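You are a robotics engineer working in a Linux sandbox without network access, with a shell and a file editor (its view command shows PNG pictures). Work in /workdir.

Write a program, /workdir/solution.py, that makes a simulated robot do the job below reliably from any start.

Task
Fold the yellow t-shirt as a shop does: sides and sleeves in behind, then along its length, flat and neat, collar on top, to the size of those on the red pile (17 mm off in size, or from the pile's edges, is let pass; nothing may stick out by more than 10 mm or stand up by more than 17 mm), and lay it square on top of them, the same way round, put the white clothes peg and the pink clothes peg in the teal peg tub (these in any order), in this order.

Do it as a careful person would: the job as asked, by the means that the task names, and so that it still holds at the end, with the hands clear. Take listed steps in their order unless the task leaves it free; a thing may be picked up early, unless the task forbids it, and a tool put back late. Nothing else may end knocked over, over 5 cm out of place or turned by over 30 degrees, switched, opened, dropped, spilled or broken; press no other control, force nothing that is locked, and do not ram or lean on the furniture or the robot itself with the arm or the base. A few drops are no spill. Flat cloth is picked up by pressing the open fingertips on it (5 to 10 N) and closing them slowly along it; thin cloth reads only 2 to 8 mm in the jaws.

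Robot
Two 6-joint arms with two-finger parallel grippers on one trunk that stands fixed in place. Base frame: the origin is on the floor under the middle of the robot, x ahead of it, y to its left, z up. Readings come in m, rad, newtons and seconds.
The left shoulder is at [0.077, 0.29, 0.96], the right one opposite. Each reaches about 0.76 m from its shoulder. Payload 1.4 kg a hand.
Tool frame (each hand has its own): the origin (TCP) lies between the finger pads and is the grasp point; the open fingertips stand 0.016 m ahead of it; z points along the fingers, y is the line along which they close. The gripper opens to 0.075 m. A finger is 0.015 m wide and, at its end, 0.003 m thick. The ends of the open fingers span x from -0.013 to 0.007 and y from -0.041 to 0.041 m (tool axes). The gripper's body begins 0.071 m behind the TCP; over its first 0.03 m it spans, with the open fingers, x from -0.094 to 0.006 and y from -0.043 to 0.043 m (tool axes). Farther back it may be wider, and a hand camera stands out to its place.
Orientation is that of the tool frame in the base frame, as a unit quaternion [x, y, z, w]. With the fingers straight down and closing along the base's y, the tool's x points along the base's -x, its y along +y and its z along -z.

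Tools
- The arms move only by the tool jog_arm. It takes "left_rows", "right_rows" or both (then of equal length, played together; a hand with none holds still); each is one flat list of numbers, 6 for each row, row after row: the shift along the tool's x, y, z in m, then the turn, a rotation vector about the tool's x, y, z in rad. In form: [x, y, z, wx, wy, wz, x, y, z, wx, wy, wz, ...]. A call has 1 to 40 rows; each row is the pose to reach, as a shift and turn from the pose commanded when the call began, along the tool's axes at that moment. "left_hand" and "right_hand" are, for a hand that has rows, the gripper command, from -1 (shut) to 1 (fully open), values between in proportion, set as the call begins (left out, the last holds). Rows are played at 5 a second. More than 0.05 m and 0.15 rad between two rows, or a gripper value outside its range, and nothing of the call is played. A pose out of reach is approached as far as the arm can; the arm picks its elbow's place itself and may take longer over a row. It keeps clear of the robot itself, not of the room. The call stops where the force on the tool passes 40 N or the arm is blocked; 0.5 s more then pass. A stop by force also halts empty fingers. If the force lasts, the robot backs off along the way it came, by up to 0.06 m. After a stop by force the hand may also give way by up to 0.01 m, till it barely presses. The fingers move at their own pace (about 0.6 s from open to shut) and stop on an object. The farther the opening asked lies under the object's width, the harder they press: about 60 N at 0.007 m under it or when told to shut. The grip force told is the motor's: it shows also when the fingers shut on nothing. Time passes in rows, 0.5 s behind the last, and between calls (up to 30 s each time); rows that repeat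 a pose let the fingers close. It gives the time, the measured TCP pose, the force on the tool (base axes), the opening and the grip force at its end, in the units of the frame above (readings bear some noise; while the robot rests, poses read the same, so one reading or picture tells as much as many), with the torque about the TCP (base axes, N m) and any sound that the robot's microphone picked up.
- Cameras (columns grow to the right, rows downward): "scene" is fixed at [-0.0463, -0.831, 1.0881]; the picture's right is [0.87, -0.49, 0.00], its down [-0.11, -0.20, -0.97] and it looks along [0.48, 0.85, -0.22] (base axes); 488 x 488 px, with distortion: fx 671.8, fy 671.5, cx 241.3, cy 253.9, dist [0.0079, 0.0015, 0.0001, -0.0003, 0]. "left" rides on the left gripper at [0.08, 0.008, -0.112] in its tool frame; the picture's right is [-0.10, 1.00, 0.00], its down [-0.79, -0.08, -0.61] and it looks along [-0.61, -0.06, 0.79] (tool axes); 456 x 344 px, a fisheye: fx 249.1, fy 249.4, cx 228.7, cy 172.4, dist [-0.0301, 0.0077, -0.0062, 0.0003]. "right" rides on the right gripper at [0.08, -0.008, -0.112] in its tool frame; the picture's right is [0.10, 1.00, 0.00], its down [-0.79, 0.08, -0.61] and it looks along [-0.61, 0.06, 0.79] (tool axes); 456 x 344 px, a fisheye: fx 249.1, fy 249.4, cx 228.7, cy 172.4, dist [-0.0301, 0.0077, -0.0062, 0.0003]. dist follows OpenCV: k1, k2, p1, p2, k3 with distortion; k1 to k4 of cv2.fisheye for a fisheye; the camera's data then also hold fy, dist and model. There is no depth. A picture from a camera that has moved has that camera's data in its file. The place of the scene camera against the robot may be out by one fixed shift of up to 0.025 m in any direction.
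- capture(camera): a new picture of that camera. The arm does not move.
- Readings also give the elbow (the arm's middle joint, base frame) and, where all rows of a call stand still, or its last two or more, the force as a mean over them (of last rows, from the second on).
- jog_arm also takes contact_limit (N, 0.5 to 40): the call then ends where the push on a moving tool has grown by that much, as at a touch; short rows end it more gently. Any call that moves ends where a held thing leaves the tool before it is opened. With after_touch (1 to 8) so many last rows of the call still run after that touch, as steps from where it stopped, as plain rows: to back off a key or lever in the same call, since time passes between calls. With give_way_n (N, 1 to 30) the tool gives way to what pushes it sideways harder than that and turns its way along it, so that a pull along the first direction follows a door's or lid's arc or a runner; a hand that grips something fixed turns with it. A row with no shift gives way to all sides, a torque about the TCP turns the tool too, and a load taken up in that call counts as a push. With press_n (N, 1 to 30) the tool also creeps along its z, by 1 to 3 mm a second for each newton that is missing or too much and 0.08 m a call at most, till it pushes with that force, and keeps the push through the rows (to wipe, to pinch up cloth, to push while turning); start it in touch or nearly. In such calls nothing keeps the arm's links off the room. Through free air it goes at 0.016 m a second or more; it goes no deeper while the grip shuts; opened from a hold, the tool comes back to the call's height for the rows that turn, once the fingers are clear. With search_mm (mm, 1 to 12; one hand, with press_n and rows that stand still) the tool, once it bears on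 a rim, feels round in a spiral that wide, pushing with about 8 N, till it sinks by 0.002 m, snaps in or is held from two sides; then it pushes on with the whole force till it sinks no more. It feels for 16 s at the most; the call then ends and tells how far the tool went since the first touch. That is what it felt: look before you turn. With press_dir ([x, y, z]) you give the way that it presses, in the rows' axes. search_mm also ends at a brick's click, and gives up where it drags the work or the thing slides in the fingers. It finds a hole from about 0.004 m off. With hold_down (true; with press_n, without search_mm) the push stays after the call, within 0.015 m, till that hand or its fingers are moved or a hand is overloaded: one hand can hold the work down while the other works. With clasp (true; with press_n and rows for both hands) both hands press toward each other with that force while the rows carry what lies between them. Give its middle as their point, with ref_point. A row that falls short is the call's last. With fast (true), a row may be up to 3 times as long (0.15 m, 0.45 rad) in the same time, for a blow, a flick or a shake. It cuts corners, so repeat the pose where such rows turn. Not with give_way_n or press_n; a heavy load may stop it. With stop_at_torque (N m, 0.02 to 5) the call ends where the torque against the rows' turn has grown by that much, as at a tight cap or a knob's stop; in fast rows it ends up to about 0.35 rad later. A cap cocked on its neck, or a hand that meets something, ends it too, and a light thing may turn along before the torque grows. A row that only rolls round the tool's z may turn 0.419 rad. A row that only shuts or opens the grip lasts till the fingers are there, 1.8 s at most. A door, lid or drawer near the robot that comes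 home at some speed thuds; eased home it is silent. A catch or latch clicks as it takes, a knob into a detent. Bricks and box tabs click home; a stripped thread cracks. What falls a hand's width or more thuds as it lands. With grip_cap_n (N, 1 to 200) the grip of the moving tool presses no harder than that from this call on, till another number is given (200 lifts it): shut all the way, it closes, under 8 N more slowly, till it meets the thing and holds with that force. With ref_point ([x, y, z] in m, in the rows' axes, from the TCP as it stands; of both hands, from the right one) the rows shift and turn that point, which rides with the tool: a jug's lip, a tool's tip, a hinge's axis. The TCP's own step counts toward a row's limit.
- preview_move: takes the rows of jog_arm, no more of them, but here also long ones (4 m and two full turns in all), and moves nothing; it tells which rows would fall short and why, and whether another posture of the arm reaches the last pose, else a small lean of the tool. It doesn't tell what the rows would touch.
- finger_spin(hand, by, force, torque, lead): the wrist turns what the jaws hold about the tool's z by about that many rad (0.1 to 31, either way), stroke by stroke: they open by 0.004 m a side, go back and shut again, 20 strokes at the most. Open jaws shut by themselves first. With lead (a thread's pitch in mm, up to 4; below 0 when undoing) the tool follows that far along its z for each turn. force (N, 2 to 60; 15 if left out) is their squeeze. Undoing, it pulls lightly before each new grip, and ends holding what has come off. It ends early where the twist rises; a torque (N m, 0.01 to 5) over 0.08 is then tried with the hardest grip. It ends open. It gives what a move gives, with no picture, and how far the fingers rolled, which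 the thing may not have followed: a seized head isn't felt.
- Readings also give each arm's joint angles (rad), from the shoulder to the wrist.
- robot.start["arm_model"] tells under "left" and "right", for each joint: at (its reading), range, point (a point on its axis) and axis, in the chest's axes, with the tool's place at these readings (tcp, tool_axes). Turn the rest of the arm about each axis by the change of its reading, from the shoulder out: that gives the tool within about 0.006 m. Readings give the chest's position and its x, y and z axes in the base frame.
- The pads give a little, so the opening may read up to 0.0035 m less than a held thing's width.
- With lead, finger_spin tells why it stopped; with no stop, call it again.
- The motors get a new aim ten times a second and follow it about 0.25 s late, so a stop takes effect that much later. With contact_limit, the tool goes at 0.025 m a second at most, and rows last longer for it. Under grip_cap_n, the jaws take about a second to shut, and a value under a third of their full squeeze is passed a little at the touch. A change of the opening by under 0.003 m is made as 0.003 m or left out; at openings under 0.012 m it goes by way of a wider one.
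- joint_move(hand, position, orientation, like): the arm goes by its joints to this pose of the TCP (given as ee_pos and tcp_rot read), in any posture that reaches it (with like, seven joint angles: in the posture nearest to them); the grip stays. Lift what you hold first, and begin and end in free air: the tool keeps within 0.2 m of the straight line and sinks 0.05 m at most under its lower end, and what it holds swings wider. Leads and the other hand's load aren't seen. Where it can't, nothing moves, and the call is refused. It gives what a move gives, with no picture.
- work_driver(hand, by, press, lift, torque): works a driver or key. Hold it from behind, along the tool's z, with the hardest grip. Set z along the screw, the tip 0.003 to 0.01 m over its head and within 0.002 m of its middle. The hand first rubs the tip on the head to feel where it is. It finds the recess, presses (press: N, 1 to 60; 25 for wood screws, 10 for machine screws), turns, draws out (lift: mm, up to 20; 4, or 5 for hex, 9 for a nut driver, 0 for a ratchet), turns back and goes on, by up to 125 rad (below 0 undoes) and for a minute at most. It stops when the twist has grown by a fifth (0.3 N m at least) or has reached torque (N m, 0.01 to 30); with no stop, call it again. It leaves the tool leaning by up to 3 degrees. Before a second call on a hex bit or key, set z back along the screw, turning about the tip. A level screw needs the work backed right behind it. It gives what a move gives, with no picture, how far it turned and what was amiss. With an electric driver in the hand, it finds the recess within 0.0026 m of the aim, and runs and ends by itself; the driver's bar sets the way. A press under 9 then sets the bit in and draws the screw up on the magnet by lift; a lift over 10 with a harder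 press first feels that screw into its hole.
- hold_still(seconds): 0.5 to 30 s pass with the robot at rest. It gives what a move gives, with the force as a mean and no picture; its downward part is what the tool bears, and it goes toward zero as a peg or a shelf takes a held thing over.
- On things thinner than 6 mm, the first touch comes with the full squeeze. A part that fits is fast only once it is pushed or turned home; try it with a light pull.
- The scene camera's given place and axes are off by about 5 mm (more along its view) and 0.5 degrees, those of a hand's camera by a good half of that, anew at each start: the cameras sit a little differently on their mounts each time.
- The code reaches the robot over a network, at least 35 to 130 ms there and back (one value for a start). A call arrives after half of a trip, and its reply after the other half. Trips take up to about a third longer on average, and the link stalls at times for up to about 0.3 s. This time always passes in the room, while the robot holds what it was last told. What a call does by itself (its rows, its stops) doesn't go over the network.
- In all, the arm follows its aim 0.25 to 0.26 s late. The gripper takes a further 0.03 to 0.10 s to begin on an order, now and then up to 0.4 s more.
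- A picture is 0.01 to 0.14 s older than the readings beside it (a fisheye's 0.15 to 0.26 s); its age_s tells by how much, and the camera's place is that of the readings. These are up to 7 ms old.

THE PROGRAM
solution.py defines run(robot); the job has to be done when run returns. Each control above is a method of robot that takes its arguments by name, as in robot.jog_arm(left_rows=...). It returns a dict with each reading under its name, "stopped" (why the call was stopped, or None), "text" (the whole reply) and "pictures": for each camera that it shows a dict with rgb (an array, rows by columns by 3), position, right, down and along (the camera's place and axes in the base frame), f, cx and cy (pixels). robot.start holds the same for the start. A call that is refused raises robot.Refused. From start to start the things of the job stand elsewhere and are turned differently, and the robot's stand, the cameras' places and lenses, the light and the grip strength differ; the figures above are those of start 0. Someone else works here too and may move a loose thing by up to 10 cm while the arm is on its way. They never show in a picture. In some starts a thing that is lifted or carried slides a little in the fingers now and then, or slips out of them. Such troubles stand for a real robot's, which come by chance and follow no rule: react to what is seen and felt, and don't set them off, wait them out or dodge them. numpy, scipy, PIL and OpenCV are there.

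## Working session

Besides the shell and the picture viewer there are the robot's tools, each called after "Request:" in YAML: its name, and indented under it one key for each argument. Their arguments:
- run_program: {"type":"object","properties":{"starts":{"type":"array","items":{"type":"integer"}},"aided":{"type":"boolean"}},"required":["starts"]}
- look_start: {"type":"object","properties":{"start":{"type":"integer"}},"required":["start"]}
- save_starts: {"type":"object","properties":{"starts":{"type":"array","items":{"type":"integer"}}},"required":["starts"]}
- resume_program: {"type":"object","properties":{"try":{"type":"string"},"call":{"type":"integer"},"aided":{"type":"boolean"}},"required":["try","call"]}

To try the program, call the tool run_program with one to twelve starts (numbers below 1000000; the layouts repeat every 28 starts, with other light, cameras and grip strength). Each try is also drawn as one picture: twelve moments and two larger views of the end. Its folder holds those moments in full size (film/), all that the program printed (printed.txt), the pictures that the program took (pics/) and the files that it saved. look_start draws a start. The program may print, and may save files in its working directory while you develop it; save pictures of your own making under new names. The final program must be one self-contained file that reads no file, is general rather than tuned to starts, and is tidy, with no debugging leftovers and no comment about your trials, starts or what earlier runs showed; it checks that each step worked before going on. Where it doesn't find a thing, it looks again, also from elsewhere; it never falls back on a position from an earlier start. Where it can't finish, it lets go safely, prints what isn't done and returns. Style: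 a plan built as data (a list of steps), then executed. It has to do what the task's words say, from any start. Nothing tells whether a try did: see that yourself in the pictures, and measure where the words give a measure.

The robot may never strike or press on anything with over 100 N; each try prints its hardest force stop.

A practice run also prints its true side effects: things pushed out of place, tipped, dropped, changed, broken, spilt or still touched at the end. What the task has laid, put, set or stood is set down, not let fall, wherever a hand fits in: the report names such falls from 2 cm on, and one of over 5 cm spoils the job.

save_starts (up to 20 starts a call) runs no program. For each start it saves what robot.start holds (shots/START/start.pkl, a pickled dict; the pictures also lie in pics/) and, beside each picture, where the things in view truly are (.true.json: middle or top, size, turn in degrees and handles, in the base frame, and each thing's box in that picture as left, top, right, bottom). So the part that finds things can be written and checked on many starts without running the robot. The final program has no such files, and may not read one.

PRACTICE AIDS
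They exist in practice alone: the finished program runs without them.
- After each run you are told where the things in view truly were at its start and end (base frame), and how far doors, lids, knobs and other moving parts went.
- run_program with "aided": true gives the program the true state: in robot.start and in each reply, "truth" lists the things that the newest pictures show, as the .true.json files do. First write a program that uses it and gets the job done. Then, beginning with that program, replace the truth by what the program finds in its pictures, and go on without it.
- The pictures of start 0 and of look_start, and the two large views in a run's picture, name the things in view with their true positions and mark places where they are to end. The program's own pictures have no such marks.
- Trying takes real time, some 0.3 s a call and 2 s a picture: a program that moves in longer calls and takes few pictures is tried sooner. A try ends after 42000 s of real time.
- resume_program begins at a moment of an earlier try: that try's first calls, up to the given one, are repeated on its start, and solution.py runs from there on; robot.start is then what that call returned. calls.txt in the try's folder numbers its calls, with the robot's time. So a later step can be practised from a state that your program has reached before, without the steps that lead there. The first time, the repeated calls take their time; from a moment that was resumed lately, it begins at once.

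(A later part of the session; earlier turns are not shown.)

```bash
cd /workdir && ls src dev && wc -l src/*.py && ls runs | tail -15 && ls /tmp/ds.pkl
```

```text
dev:
at.sh
b.sh
ba.py
ba2.py
build.sh
cal
cal0.pkl
cal13.pkl
cal7.pkl
cal9.pkl
cam.py
dry.py
ds.py
e1.py
e2.py
e3.py
e4.py
e5.py
e6.py
e7.py
ed.py
feat.py
folds.py
hooks.py
kin.py
lay.py
mock.py
mock2.py
off.py
oldhands.py
raw.py
res.py
rows.py
scene
sheet.py
show.sh
spyon.py
spyshirt.py
st.sh
stiff.py
summ.py
sv
v.sh
why.py
x1.py
x10.py
x11.py
x12.py
x13.py
x14.py
x15.py
x16.py
x17.py
x18.py
x2.py
x3.py
x4.py
x5.py
x6.py
x7.py
x8.py
x9.py
xlib.py

src:
a_geometry.py
b_camera.py
c_motion.py
d_survey.py
e_planner.py
f_shapes.py
g_scene.py
h_hands.py
i_sight.py
j_spread.py
k_fold.py
l_stack.py
m_pegs.py
y_plan.py
  227 src/a_geometry.py
  140 src/b_camera.py
  188 src/c_motion.py
  188 src/d_survey.py
  199 src/e_planner.py
  126 src/f_shapes.py
  119 src/g_scene.py
  106 src/h_hands.py
   81 src/i_sight.py
  163 src/j_spread.py
  123 src/k_fold.py
   34 src/l_stack.py
  105 src/m_pegs.py
   56 src/y_plan.py
 1855 total
044_start51
044_start53
044_start55
045_start100
045_start104
045_start111
045_start84
045_start85
045_start87
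045_start88
045_start90
045_start92
045_start94
045_start95
045_start97
/tmp/ds.pkl
```

```bash
cd /workdir && cat src/j_spread.py
```

```text
# ---------------------------------------------------------------- spreading the shirt

ALONG, OVERRUN, MOST_LAYS = np.pi / 2, 0.035, 24


class Lay:
    """A way to hang the shirt up and draw it out over the table, along the x of a frame.

    In that frame, `held` tells what each hand holds and `cloth` what the shirt covers in the end. The steps that follow
    need `pinches` (hand, place, closing, twist), `reaches` (hand, place) and `room` (places). The hands end at `height`.
    """

    def __init__(self, held, cloth, height, pinches, reaches=(), room=()):
        self.hands = {side: np.subtract(place, (OVERRUN, 0.0)) for side, place in held.items()}
        self.pinches, self.reaches, self.room = pinches, reaches, [*room, np.subtract(min(cloth), (0.08, 0.0))]
        self.height, self.rim = height, Line(cloth + cloth[:1], 0.045)
        self.cloth = np.r_[cloth, self.rim.points, [np.mean(cloth, 0)]]
        self.depth = np.mean([place[0] for place in held.values()]) - min(cloth)[0]
        self.travel = np.array([self.depth + 0.05, 0.0])

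    def frames(self, scene, arms):
        """The best places on the table for it, best first."""
        spots = scene.spots(0.0125, np.arange(0, 2 * np.pi, 0.08))
        cost = np.zeros(len(spots.turn))
        for place in self.cloth:
            cost = np.maximum(cost, worry(scene.room(spots(place)) - 0.025, 0.008))
            spots, cost = spots[cost < 12], cost[cost < 12]
        cost += sum(worry(scene.room(spots(place))) for place in self.room)
        cost += sum(worry(arms[side].spare_reach(spots(place), 0.03) - 0.03) for side, place in self.reaches)
        for side, end in self.hands.items():
            cost += worry(arms[side].spare_reach(spots(end), 0.0) - 0.03, 0.01)
            cost += worry(arms[side].spare_reach(spots(end - self.travel), self.depth) - 0.02)
            wrist = spots(end) + 0.12 * unit(arms[side].base[:2] - spots(end))
            cost += worry(scene.room(wrist)) * np.clip((arms[side].distance(spots(end)) - 0.55) / 0.2, 0, 1)
            for place in (spots(end), spots(end - self.travel)):
                cost += worry(TRUNK[0].gap(place) - 0.07) + worry(scene.things["others"].gap(place) - 0.06)
        for side, place, closing, twist in self.pinches:
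            cost += worry(arms[side].spare_pinch(spots(place), spots.turn + closing, twist) - 0.01, 0.012)
        if len(self.hands) == 2:
            gap = spots(self.hands["left"]) - spots(self.hands["right"])
            cost += worry(gap[:, 1] - 0.1)
        for _ in range(5 if len(cost) else 0):
            frame = spots[cost.argmin()]
            cost[(norm(spots.origin - frame.origin) < 0.03) & (abs(wrap(spots.turn - frame.turn)) < 0.13)] = np.inf
            yield frame

    def ways(self, grips, frame, level):
        taken = np.array([grip.place for grip in grips.values()])
        ends = np.array([frame(self.hands[arm.side]) for arm in grips])
        starts = ends - self.travel @ frame.axes
        for i, arm in enumerate(grips):
            starts += arm.within_reach(starts[i], self.depth + 0.03) - starts[i]
        turn = wrap(angle_of(ends[0] - ends[-1]) - angle_of(taken[0] - taken[-1]))
        twist, stations = 0.4 if len(grips) == 2 else 9.0, {}
        for (arm, grip), start, end in zip(grips.items(), starts, ends):
            offsets = grip.place - taken.mean(0), rot_z(-turn)[:2, :2] @ (start - starts.mean(0))
            rows = [station(grip.place, level + height, grip.closing, grip.twist) for height in (-0.003, 0.05)]
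            for share, height in ((0.25, 0.65 * self.depth), (0.6, self.depth + 0.03), (1.0, self.depth + 0.03)):
                place = (1 - share) * taken.mean(0) + share * starts.mean(0)
                place += rot_z(share * turn)[:2, :2] @ ((1 - share) * offsets[0] + share * offsets[1])
                rows.append(station(place, height, grip.closing + share * turn, twist))
            stations[arm] = rows + [station(place, height, grip.closing + turn, twist) for place, height in
                                    ((start + 0.04 * frame.across, self.depth - 0.025), (end - 0.11 * frame.across, 0.065),
                                     (end - 0.04 * frame.across, 0.016 + self.height), (end, self.height))]
        return ways_through(stations, np.array([25, 48, 48, 48, 35, 40, 22, 11]) / 1000)


def one_hand_lay(side):
    cloth = [(0.0, 0.0), (-0.15, 0.04), (-0.3, 0.08), (-0.45, 0.08), (-0.51, 0.0), (-0.45, -0.08), (-0.3, -0.08),
             (-0.15, -0.04)]
    return Lay({side: (0.02, 0.0)}, cloth, 0.015,
               [("right", (-0.02, 0.0), 0.0, 1.0)] + [("left", (-0.47, y), 0.0, 0.7) for y in (-0.06, 0.06)])


def diagonal_lay(span):
    cloth = [(0.0, 0.0), (-0.13, 0.02), (-0.22, 0.07), (-0.28, 0.15), (-0.3, 0.25), (-0.295, 0.38), (0.0, span)]
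    return Lay({"right": (0.02, 0.0), "left": (0.02, span)}, cloth, 0.035,
               [("right", (-0.28, 0.23), 0.0, 0.7), ("right", (-0.14, 0.03), 1.0, 0.7), ("left", (0.0, span), 0.0, 2.0)])


def side_lay(shoulder, hem, edge, *needs):
    cloth = [(edge, 0.4), (0.05, 0.437), (-0.125, 0.437), (-0.24, 0.311), (-0.159, 0.0), (edge, 0.0)]
    return Lay({"right": shoulder, "left": hem}, cloth, 0.012, *needs)


FOLD_LINE, HEM_FLAP = 0.108, 0.042
BEFORE_FOLDING = [("right", (-FOLD_LINE, 0.39), ALONG, 0.4), ("left", (HEM_FLAP - HALF_BODY, 0.02), ALONG, 0.4)]
FOLDING_LAY = side_lay((0.112, 0.392), (0.102, 0.016), 0.095,
                       [("left", (-0.226, 0.313), 0.6, 0.5), ("left", (-0.147, 0.014), 0.0, 0.9),
                        ("right", (0.08, 0.4), 0.9, 0.4)], [("right", (0.08, 0.14))], [(-0.17, 0.47), (0.11, 0.42)])


class Spreader:
    """Hangs the shirt up and lays it out, again and again, till it lies flat and face up."""

    def __init__(self, rig, scene, hands, eyes):
        self.rig, self.scene, self.hands, self.eyes = rig, scene, hands, eyes
        self.laid = self.last = self.strip = None

    def hang(self, grips, lay):
        """Does one lay; False if the arms cannot reach."""
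        level = self.scene.level([grip.place - out * heading(grip.closing) for grip in grips.values()
                                  for out in (0.0, PINCH.opening)])
        if level is None or min(arm.spare_pinch(grip.place, 0.0, 2.0) for arm, grip in grips.items()) < -0.05:
            return False
        for frame in lay.frames(self.scene, {arm.side: arm for arm in self.rig.arms}):
            course = self.hands.plan([lay.ways(grips, frame, level)])
            if course:
                if self.hands.take(course):
                    self.laid = frame if self.hands.follow(course) else None
                    self.hands.set_down(course)
                    self.scene.shirt = frame(lay.rim.widened(0.04))
                return True
        return False

    def side_move(self, sight, shoulder, hem, span):
        grips = {self.rig.right: sight.grip_near(shoulder, 0.4), self.rig.left: sight.grip_near(hem, 0.8)}
        span = max(span, norm(grips[self.rig.right].place - grips[self.rig.left].place)) + 0.01
        return "side", grips, side_lay((0.125, span + 0.005), (0.149, 0.005), 0.15, BEFORE_FOLDING)

    def moves(self, sight, frame):
        """What could be done after the last lay, the most promising first: its name, the grips and the lay."""
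        left, right = self.rig.arms
        sides = [side for side in ((1, -1) if sight.face_up(frame) else (-1, 1)) if sight.outline.area > 0.078
                 and max(sight.shows(FLANKS[side], frame), sight.shows(CORNERS[side], frame)) > 0.55]
        if self.strip and not sides:
            yield self.side_move(sight, self.strip(-0.075, 0.425), self.strip(-0.13, -0.04), 0.37)
        for (x, y), side in itertools.product(((0.13, 0.398), (0.09, 0.415), (0.055, 0.43)), sides):
            if sight.shows(SLOPES[side], frame) > 0.3:
                yield self.side_move(sight, frame(side * x, y), frame(side * 0.19, -0.04), np.hypot(HALF_BODY - x, y) - 0.03)
        for side in sides:
            corner = sight.grip_near(frame(side * 0.19, -0.04), 0.8)
            sleeve = sight.grip_far_from(corner.place)
            if sight.shows(CORNERS[side], frame) > 0.55 and corner.place[1] > sleeve.place[1]:
                yield "across", {right: sleeve, left: corner}, diagonal_lay(norm(sleeve.place - corner.place) + 0.02)
        for side in sides:
            yield "end", {left: sight.grip_near(frame(side * CUFF[1][0], CUFF[1][1]), 0.7)}, one_hand_lay("left")
        far = sight.grip_far_from(self.laid.origin if self.laid else sight.outline.centre)
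        ends = sorted([far, sight.grip_far_from(far.place)], key=lambda grip: grip.place[1])
        span = norm(ends[0].place - ends[1].place)
        if self.last == "end" and span > 0.37:
            yield "ends", {right: ends[0], left: ends[1]}, diagonal_lay(span + 0.02)
        for arm in self.rig.arms:
            for grip in (far, sight.grip_near(arm.base[:2] + (0.35, 0.0), 1.0)):
                yield "end", {arm: grip}, one_hand_lay(arm.side)
        for arm, share in itertools.product(self.rig.by_distance(sight.outline.centre), (0.0, 0.5)):
            near = sight.grip_near(arm.base[:2], 9.0)
            near.place += (1 - share) * (sight.outline.centre - near.place)
            yield "middle", {arm: near}, one_hand_lay(arm.side)

    def spread(self):
        for _ in range(MOST_LAYS):
            sight = self.eyes.look()
            frame = sight.pose()
            if self.last == "side" and sight.face_up(frame) and sight.shows(OPEN_HALF, frame) > 0.7:
                return
            self.last = next((name for name, grips, lay in self.moves(sight, frame) if self.hang(grips, lay)), None)
            self.strip = None
            if self.last is None:
                raise Trouble("the shirt is out of reach")
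        raise Trouble("the shirt could not be spread out")
```

```bash
cd /workdir && cat src/i_sight.py src/f_shapes.py
```

```text
# ---------------------------------------------------------------- seeing the shirt

FLANKS = {side: SLOPES[side] + SLEEVES[side] + SIDES[side] for side in (1, -1)}
CORNERS = {side: SIDES[side] + HEMS[side] for side in (1, -1)}
OPEN_HALF = COLLAR + FLANKS[-1] + HEMS[-1]
WHOLE_SHIRT = BODY + SLEEVES[1] + SLEEVES[-1]


class Grip:
    """Where the inner finger stands on the cloth, the direction in which the outer one closes, and its leeway."""

    def __init__(self, place, closing, twist):
        self.place, self.closing, self.twist = place, closing, twist


class Sight:
    """The shirt from above: its outline, and where the print on its chest shows."""

    def __init__(self, outline, colours):
        self.outline = outline
        inside = ndimage.binary_erosion(outline.mask, iterations=4)
        self.print = outline.grid.all_places()[ndimage.binary_opening(colours.print & inside)]

    def face_up(self, frame):
        return (norm(self.print - frame(0.0, 0.283)) < 0.08).sum() * self.outline.grid.cell**2 > 3e-4

    def pose(self):
        """The frame in which the flat shirt explains most of the outline."""
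        patterns = (BODY, *FLANKS.values(), CORNERS[1] + CORNERS[-1])
        frames = [frame for pattern in patterns for frame in self.outline.find(pattern, 5)]
        return max(frames, key=lambda frame: self.shows(WHOLE_SHIRT, frame))

    def shows(self, pattern, frame):
        return self.outline.agreement(pattern, frame, 0.008)

    def edge_grip(self, index, twist, depth=0.026):
        """A grip across the rim at one of its points."""
        points = self.outline.points
        along = points[(index + 7) % len(points)] - points[index - 7]
        inward = left_of(unit(along))
        return Grip(points[index] + depth * inward, angle_of(inward), twist)

    def grip_near(self, place, twist):
        return self.edge_grip(norm(self.outline.points - place).argmin(), twist)

    def grip_far_from(self, place):
        return self.edge_grip(norm(self.outline.points - place).argmax(), 0.7, 0.03)


class Eyes:
    """Looks for the shirt where it is expected, and farther afield till all of it is seen; views serve till a grasp."""

    def __init__(self, rig, scene):
        self.rig, self.scene = rig, scene

    def look(self, height=0.005):
        centre, views = self.scene.shirt.mean(0), self.scene.shirt_views
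        places = np.vstack([centre + (self.scene.shirt[k::1 + k] - centre) * share
                            for k, share in enumerate((1.0, 0.75, 0.5, 0.25))])
        for turn in range(5):
            size = norm(places - places.mean(0)).max()
            if turn or not views:
                views += self.rig.look_at(self.rig.by_distance(places.mean(0))[0], places, 1 + min(int(size / 0.11), 3))
            grid = Grid(centre, 0.45, 0.0015)
            image, seen = top_view(views, grid, height)
            colours, everywhere = Colours(image), grid.all_places()
            on_table = self.scene.on_table(everywhere)
            mask = ndimage.binary_opening((colours.shirt | colours.print) & seen & on_table, iterations=2)
            if mask.sum() * grid.cell**2 < 0.004:
                places = everywhere[on_table][::2001]
                continue
            outline = Outline(mask, grid)
            whole = np.r_[outline.points, everywhere[::10, ::10][outline.mask[::10, ::10] > 0]]
            cut = whole[~grid.sample(ndimage.binary_erosion(seen, iterations=5), whole)]
            if not len(cut):
                self.scene.shirt = (outline.points + 0.03 * outline.normals)[::10]
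                return Sight(outline, colours)
            places, centre = disc(cut[len(cut) // 2], 0.1), outline.centre
        raise Trouble("the yellow shirt is not to be seen")


# ---------------------------------------------------------------- outlines and patterns

class Line:
    """Evenly spaced points along a line, with the normals to its right."""

    def __init__(self, corners, step=0.004):
        corners = np.asarray(corners, float)
        along = np.r_[0, np.cumsum(norm(np.diff(corners, axis=0)))]
        marks = np.linspace(0, along[-1], max(int(along[-1] / step), 1) + 1)
        knots = np.array([np.interp(marks, along, column) for column in corners.T]).T
        self.points, self.normals = (knots[1:] + knots[:-1]) / 2, unit(np.diff(knots, axis=0))[:, ::-1] * [1, -1]

    def __add__(self, other):
        joined = copy.copy(self)
        joined.points, joined.normals = np.r_[self.points, other.points], np.r_[self.normals, other.normals]
        return joined

    def widened(self, by):
        return self.points + by * self.normals


class Frame:
    """Where a pattern lies on the table, or many such places at once."""

    def __init__(self, origin, turn):
        self.origin, self.turn = np.asarray(origin, float), turn
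        self.across, self.up = self.axes = np.array([heading(turn).T, heading(turn + np.pi / 2).T])

    def __call__(self, *local):
        local = np.squeeze(local)
        return self.origin + local[..., :1] * self.across + local[..., 1:] * self.up

    def __getitem__(self, index):
        return Frame(self.origin[index], self.turn[index])

    def local(self, places):
        return (places - self.origin) @ self.axes.T


class Outline:
    """The rim of the largest patch of a mask."""

    def __init__(self, mask, grid):
        contours = cv2.findContours(mask.astype(np.uint8), cv2.RETR_EXTERNAL, cv2.CHAIN_APPROX_NONE)[0]
        contour = max(contours, key=cv2.contourArea)
        self.grid, self.area = grid, cv2.contourArea(contour) * grid.cell**2
        self.mask = cv2.drawContours(np.zeros(mask.shape, np.uint8), [contour], 0, 1, -1)
        rim = ndimage.gaussian_filter1d(grid.places(contour[:, 0]), 0.002 / grid.cell, axis=0, mode="wrap")
        line = Line(np.r_[rim, rim[:1]], 0.002)
        self.normals = unit(ndimage.gaussian_filter1d(line.normals, 1.5, axis=0, mode="wrap"))
        self.points = line.points + self.normals * grid.cell / 2
        self.centre = centroid(self.points)
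        self.tree = cKDTree(np.c_[self.points, 0.008 * self.normals])

    def misses(self, pattern, frame):
        """For each point of the placed pattern, how far off the rim is in place and direction, and its index."""
        return self.tree.query(np.c_[frame(pattern.points), 0.008 * pattern.normals @ frame.axes])

    def agreement(self, pattern, frame, tolerance=0.005):
        return np.exp(-0.5 * (self.misses(pattern, frame)[0] / tolerance)**2).mean()

    def refine(self, pattern, frame, reach=0.015):
        for scale in np.geomspace(reach, 0.004, 8):
            misses, nearest = self.misses(pattern, frame)
            points, normals = frame(pattern.points), pattern.normals @ frame.axes
            pivot = points.mean(0)
            rows = np.c_[normals, (left_of((points - pivot).T).T * normals).sum(1)]
            weighted = rows.T / (1 + (misses / scale)**2)**2
            step = np.linalg.solve(weighted @ rows + np.diag([0.3, 0.3, 0.003]),
                                   weighted @ ((self.points[nearest] - points) * normals).sum(1))
            frame = Frame(pivot + step[:2] + rot_z(step[2])[:2, :2] @ (frame.origin - pivot), frame.turn + step[2])
        return frame

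    def find(self, pattern, count=8):
        """The frames in which the pattern fits best, best first."""
        points, normals, peaks = self.points[::2], self.normals[::2], []
        pivot = pattern.points.mean(0)
        for turn in np.arange(0, 2 * np.pi, 0.1):
            frame = Frame((0, 0), turn)
            i, j = np.nonzero(normals @ (pattern.normals @ frame.axes).T > 0.95)
            votes, xs, ys = np.histogram2d(*(points[i] - frame(pattern.points - pivot)[j] - self.centre).T,
                                           np.arange(-0.4, 0.4, 0.008))
            votes = cv2.GaussianBlur(votes, (0, 0), 1)
            x, y = np.unravel_index(votes.argmax(), votes.shape)
            peaks.append((votes.max(), Frame(self.centre + [xs[x] + 0.004, ys[y] + 0.004] - frame(pivot), turn)))
        frames = [self.refine(pattern, frame) for _, frame in sorted(peaks, key=lambda peak: -peak[0])[:count]]
        return sorted(frames, key=lambda frame: -self.agreement(pattern, frame))


def mirrored(corners):
    return [(-x, y) for x, y in corners[::-1]]


def both_sides(corners):
    return {1: Line(corners), -1: Line(mirrored(corners))}


# The flat shirt: x runs across it and y up from the middle of its hem.
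HALF_BODY, ARMPIT, NECK_PEAK = 0.159, 0.258, (0.051, 0.437)
SHOULDER_END, CUFF = (0.137, 0.394), [(0.195, 0.240), (0.240, 0.311)]
HALF_COLLAR = [(0.075, 0.421), (0.060, 0.427), NECK_PEAK, (0.036, 0.429), (0.02, 0.425), (0.0, 0.423)]
COLLAR = Line(HALF_COLLAR + mirrored(HALF_COLLAR))
SLOPES = both_sides([SHOULDER_END, HALF_COLLAR[0]])
SLEEVES = both_sides([(HALF_BODY, ARMPIT), *CUFF, (0.21, 0.343), (0.173, 0.373), SHOULDER_END])
SIDES = both_sides([(HALF_BODY, 0.0), (HALF_BODY, ARMPIT - 0.02)])
HEMS = both_sides([(0.0, 0.0), (HALF_BODY, 0.0)])
YOKE = COLLAR + SLOPES[1] + SLOPES[-1]
BODY = YOKE + SIDES[1] + SIDES[-1] + HEMS[1] + HEMS[-1]


class Packet:
    """The rectangle that a folded shirt fills, from its outline and roughly its turn."""

    def __init__(self, outline, turn):
        for _ in range(4):
            askew = wrap(angle_of(outline.normals.T) - turn, np.pi / 2)
            straight = (abs(askew) < 0.25) & (Frame(outline.centre, turn).local(outline.points)[:, 1] < 0.07)
            turn += askew[straight].sum() / (straight.sum() + 1)
        frame = Frame(outline.centre, turn)
        x, y = frame.local(outline.points).T
        left, right = (np.median(x[(abs(y) < 0.06) & (side * x > 0)]) for side in (-1, 1))
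        fold, top = np.median(y[(abs(x) < 0.05) & (y < 0)]), (y[x < 0].max() + y[x > 0].max()) / 2
        self.frame = Frame(frame((left + right) / 2, (fold + top) / 2), turn)
        self.size = np.array([right - left, top - fold])
```

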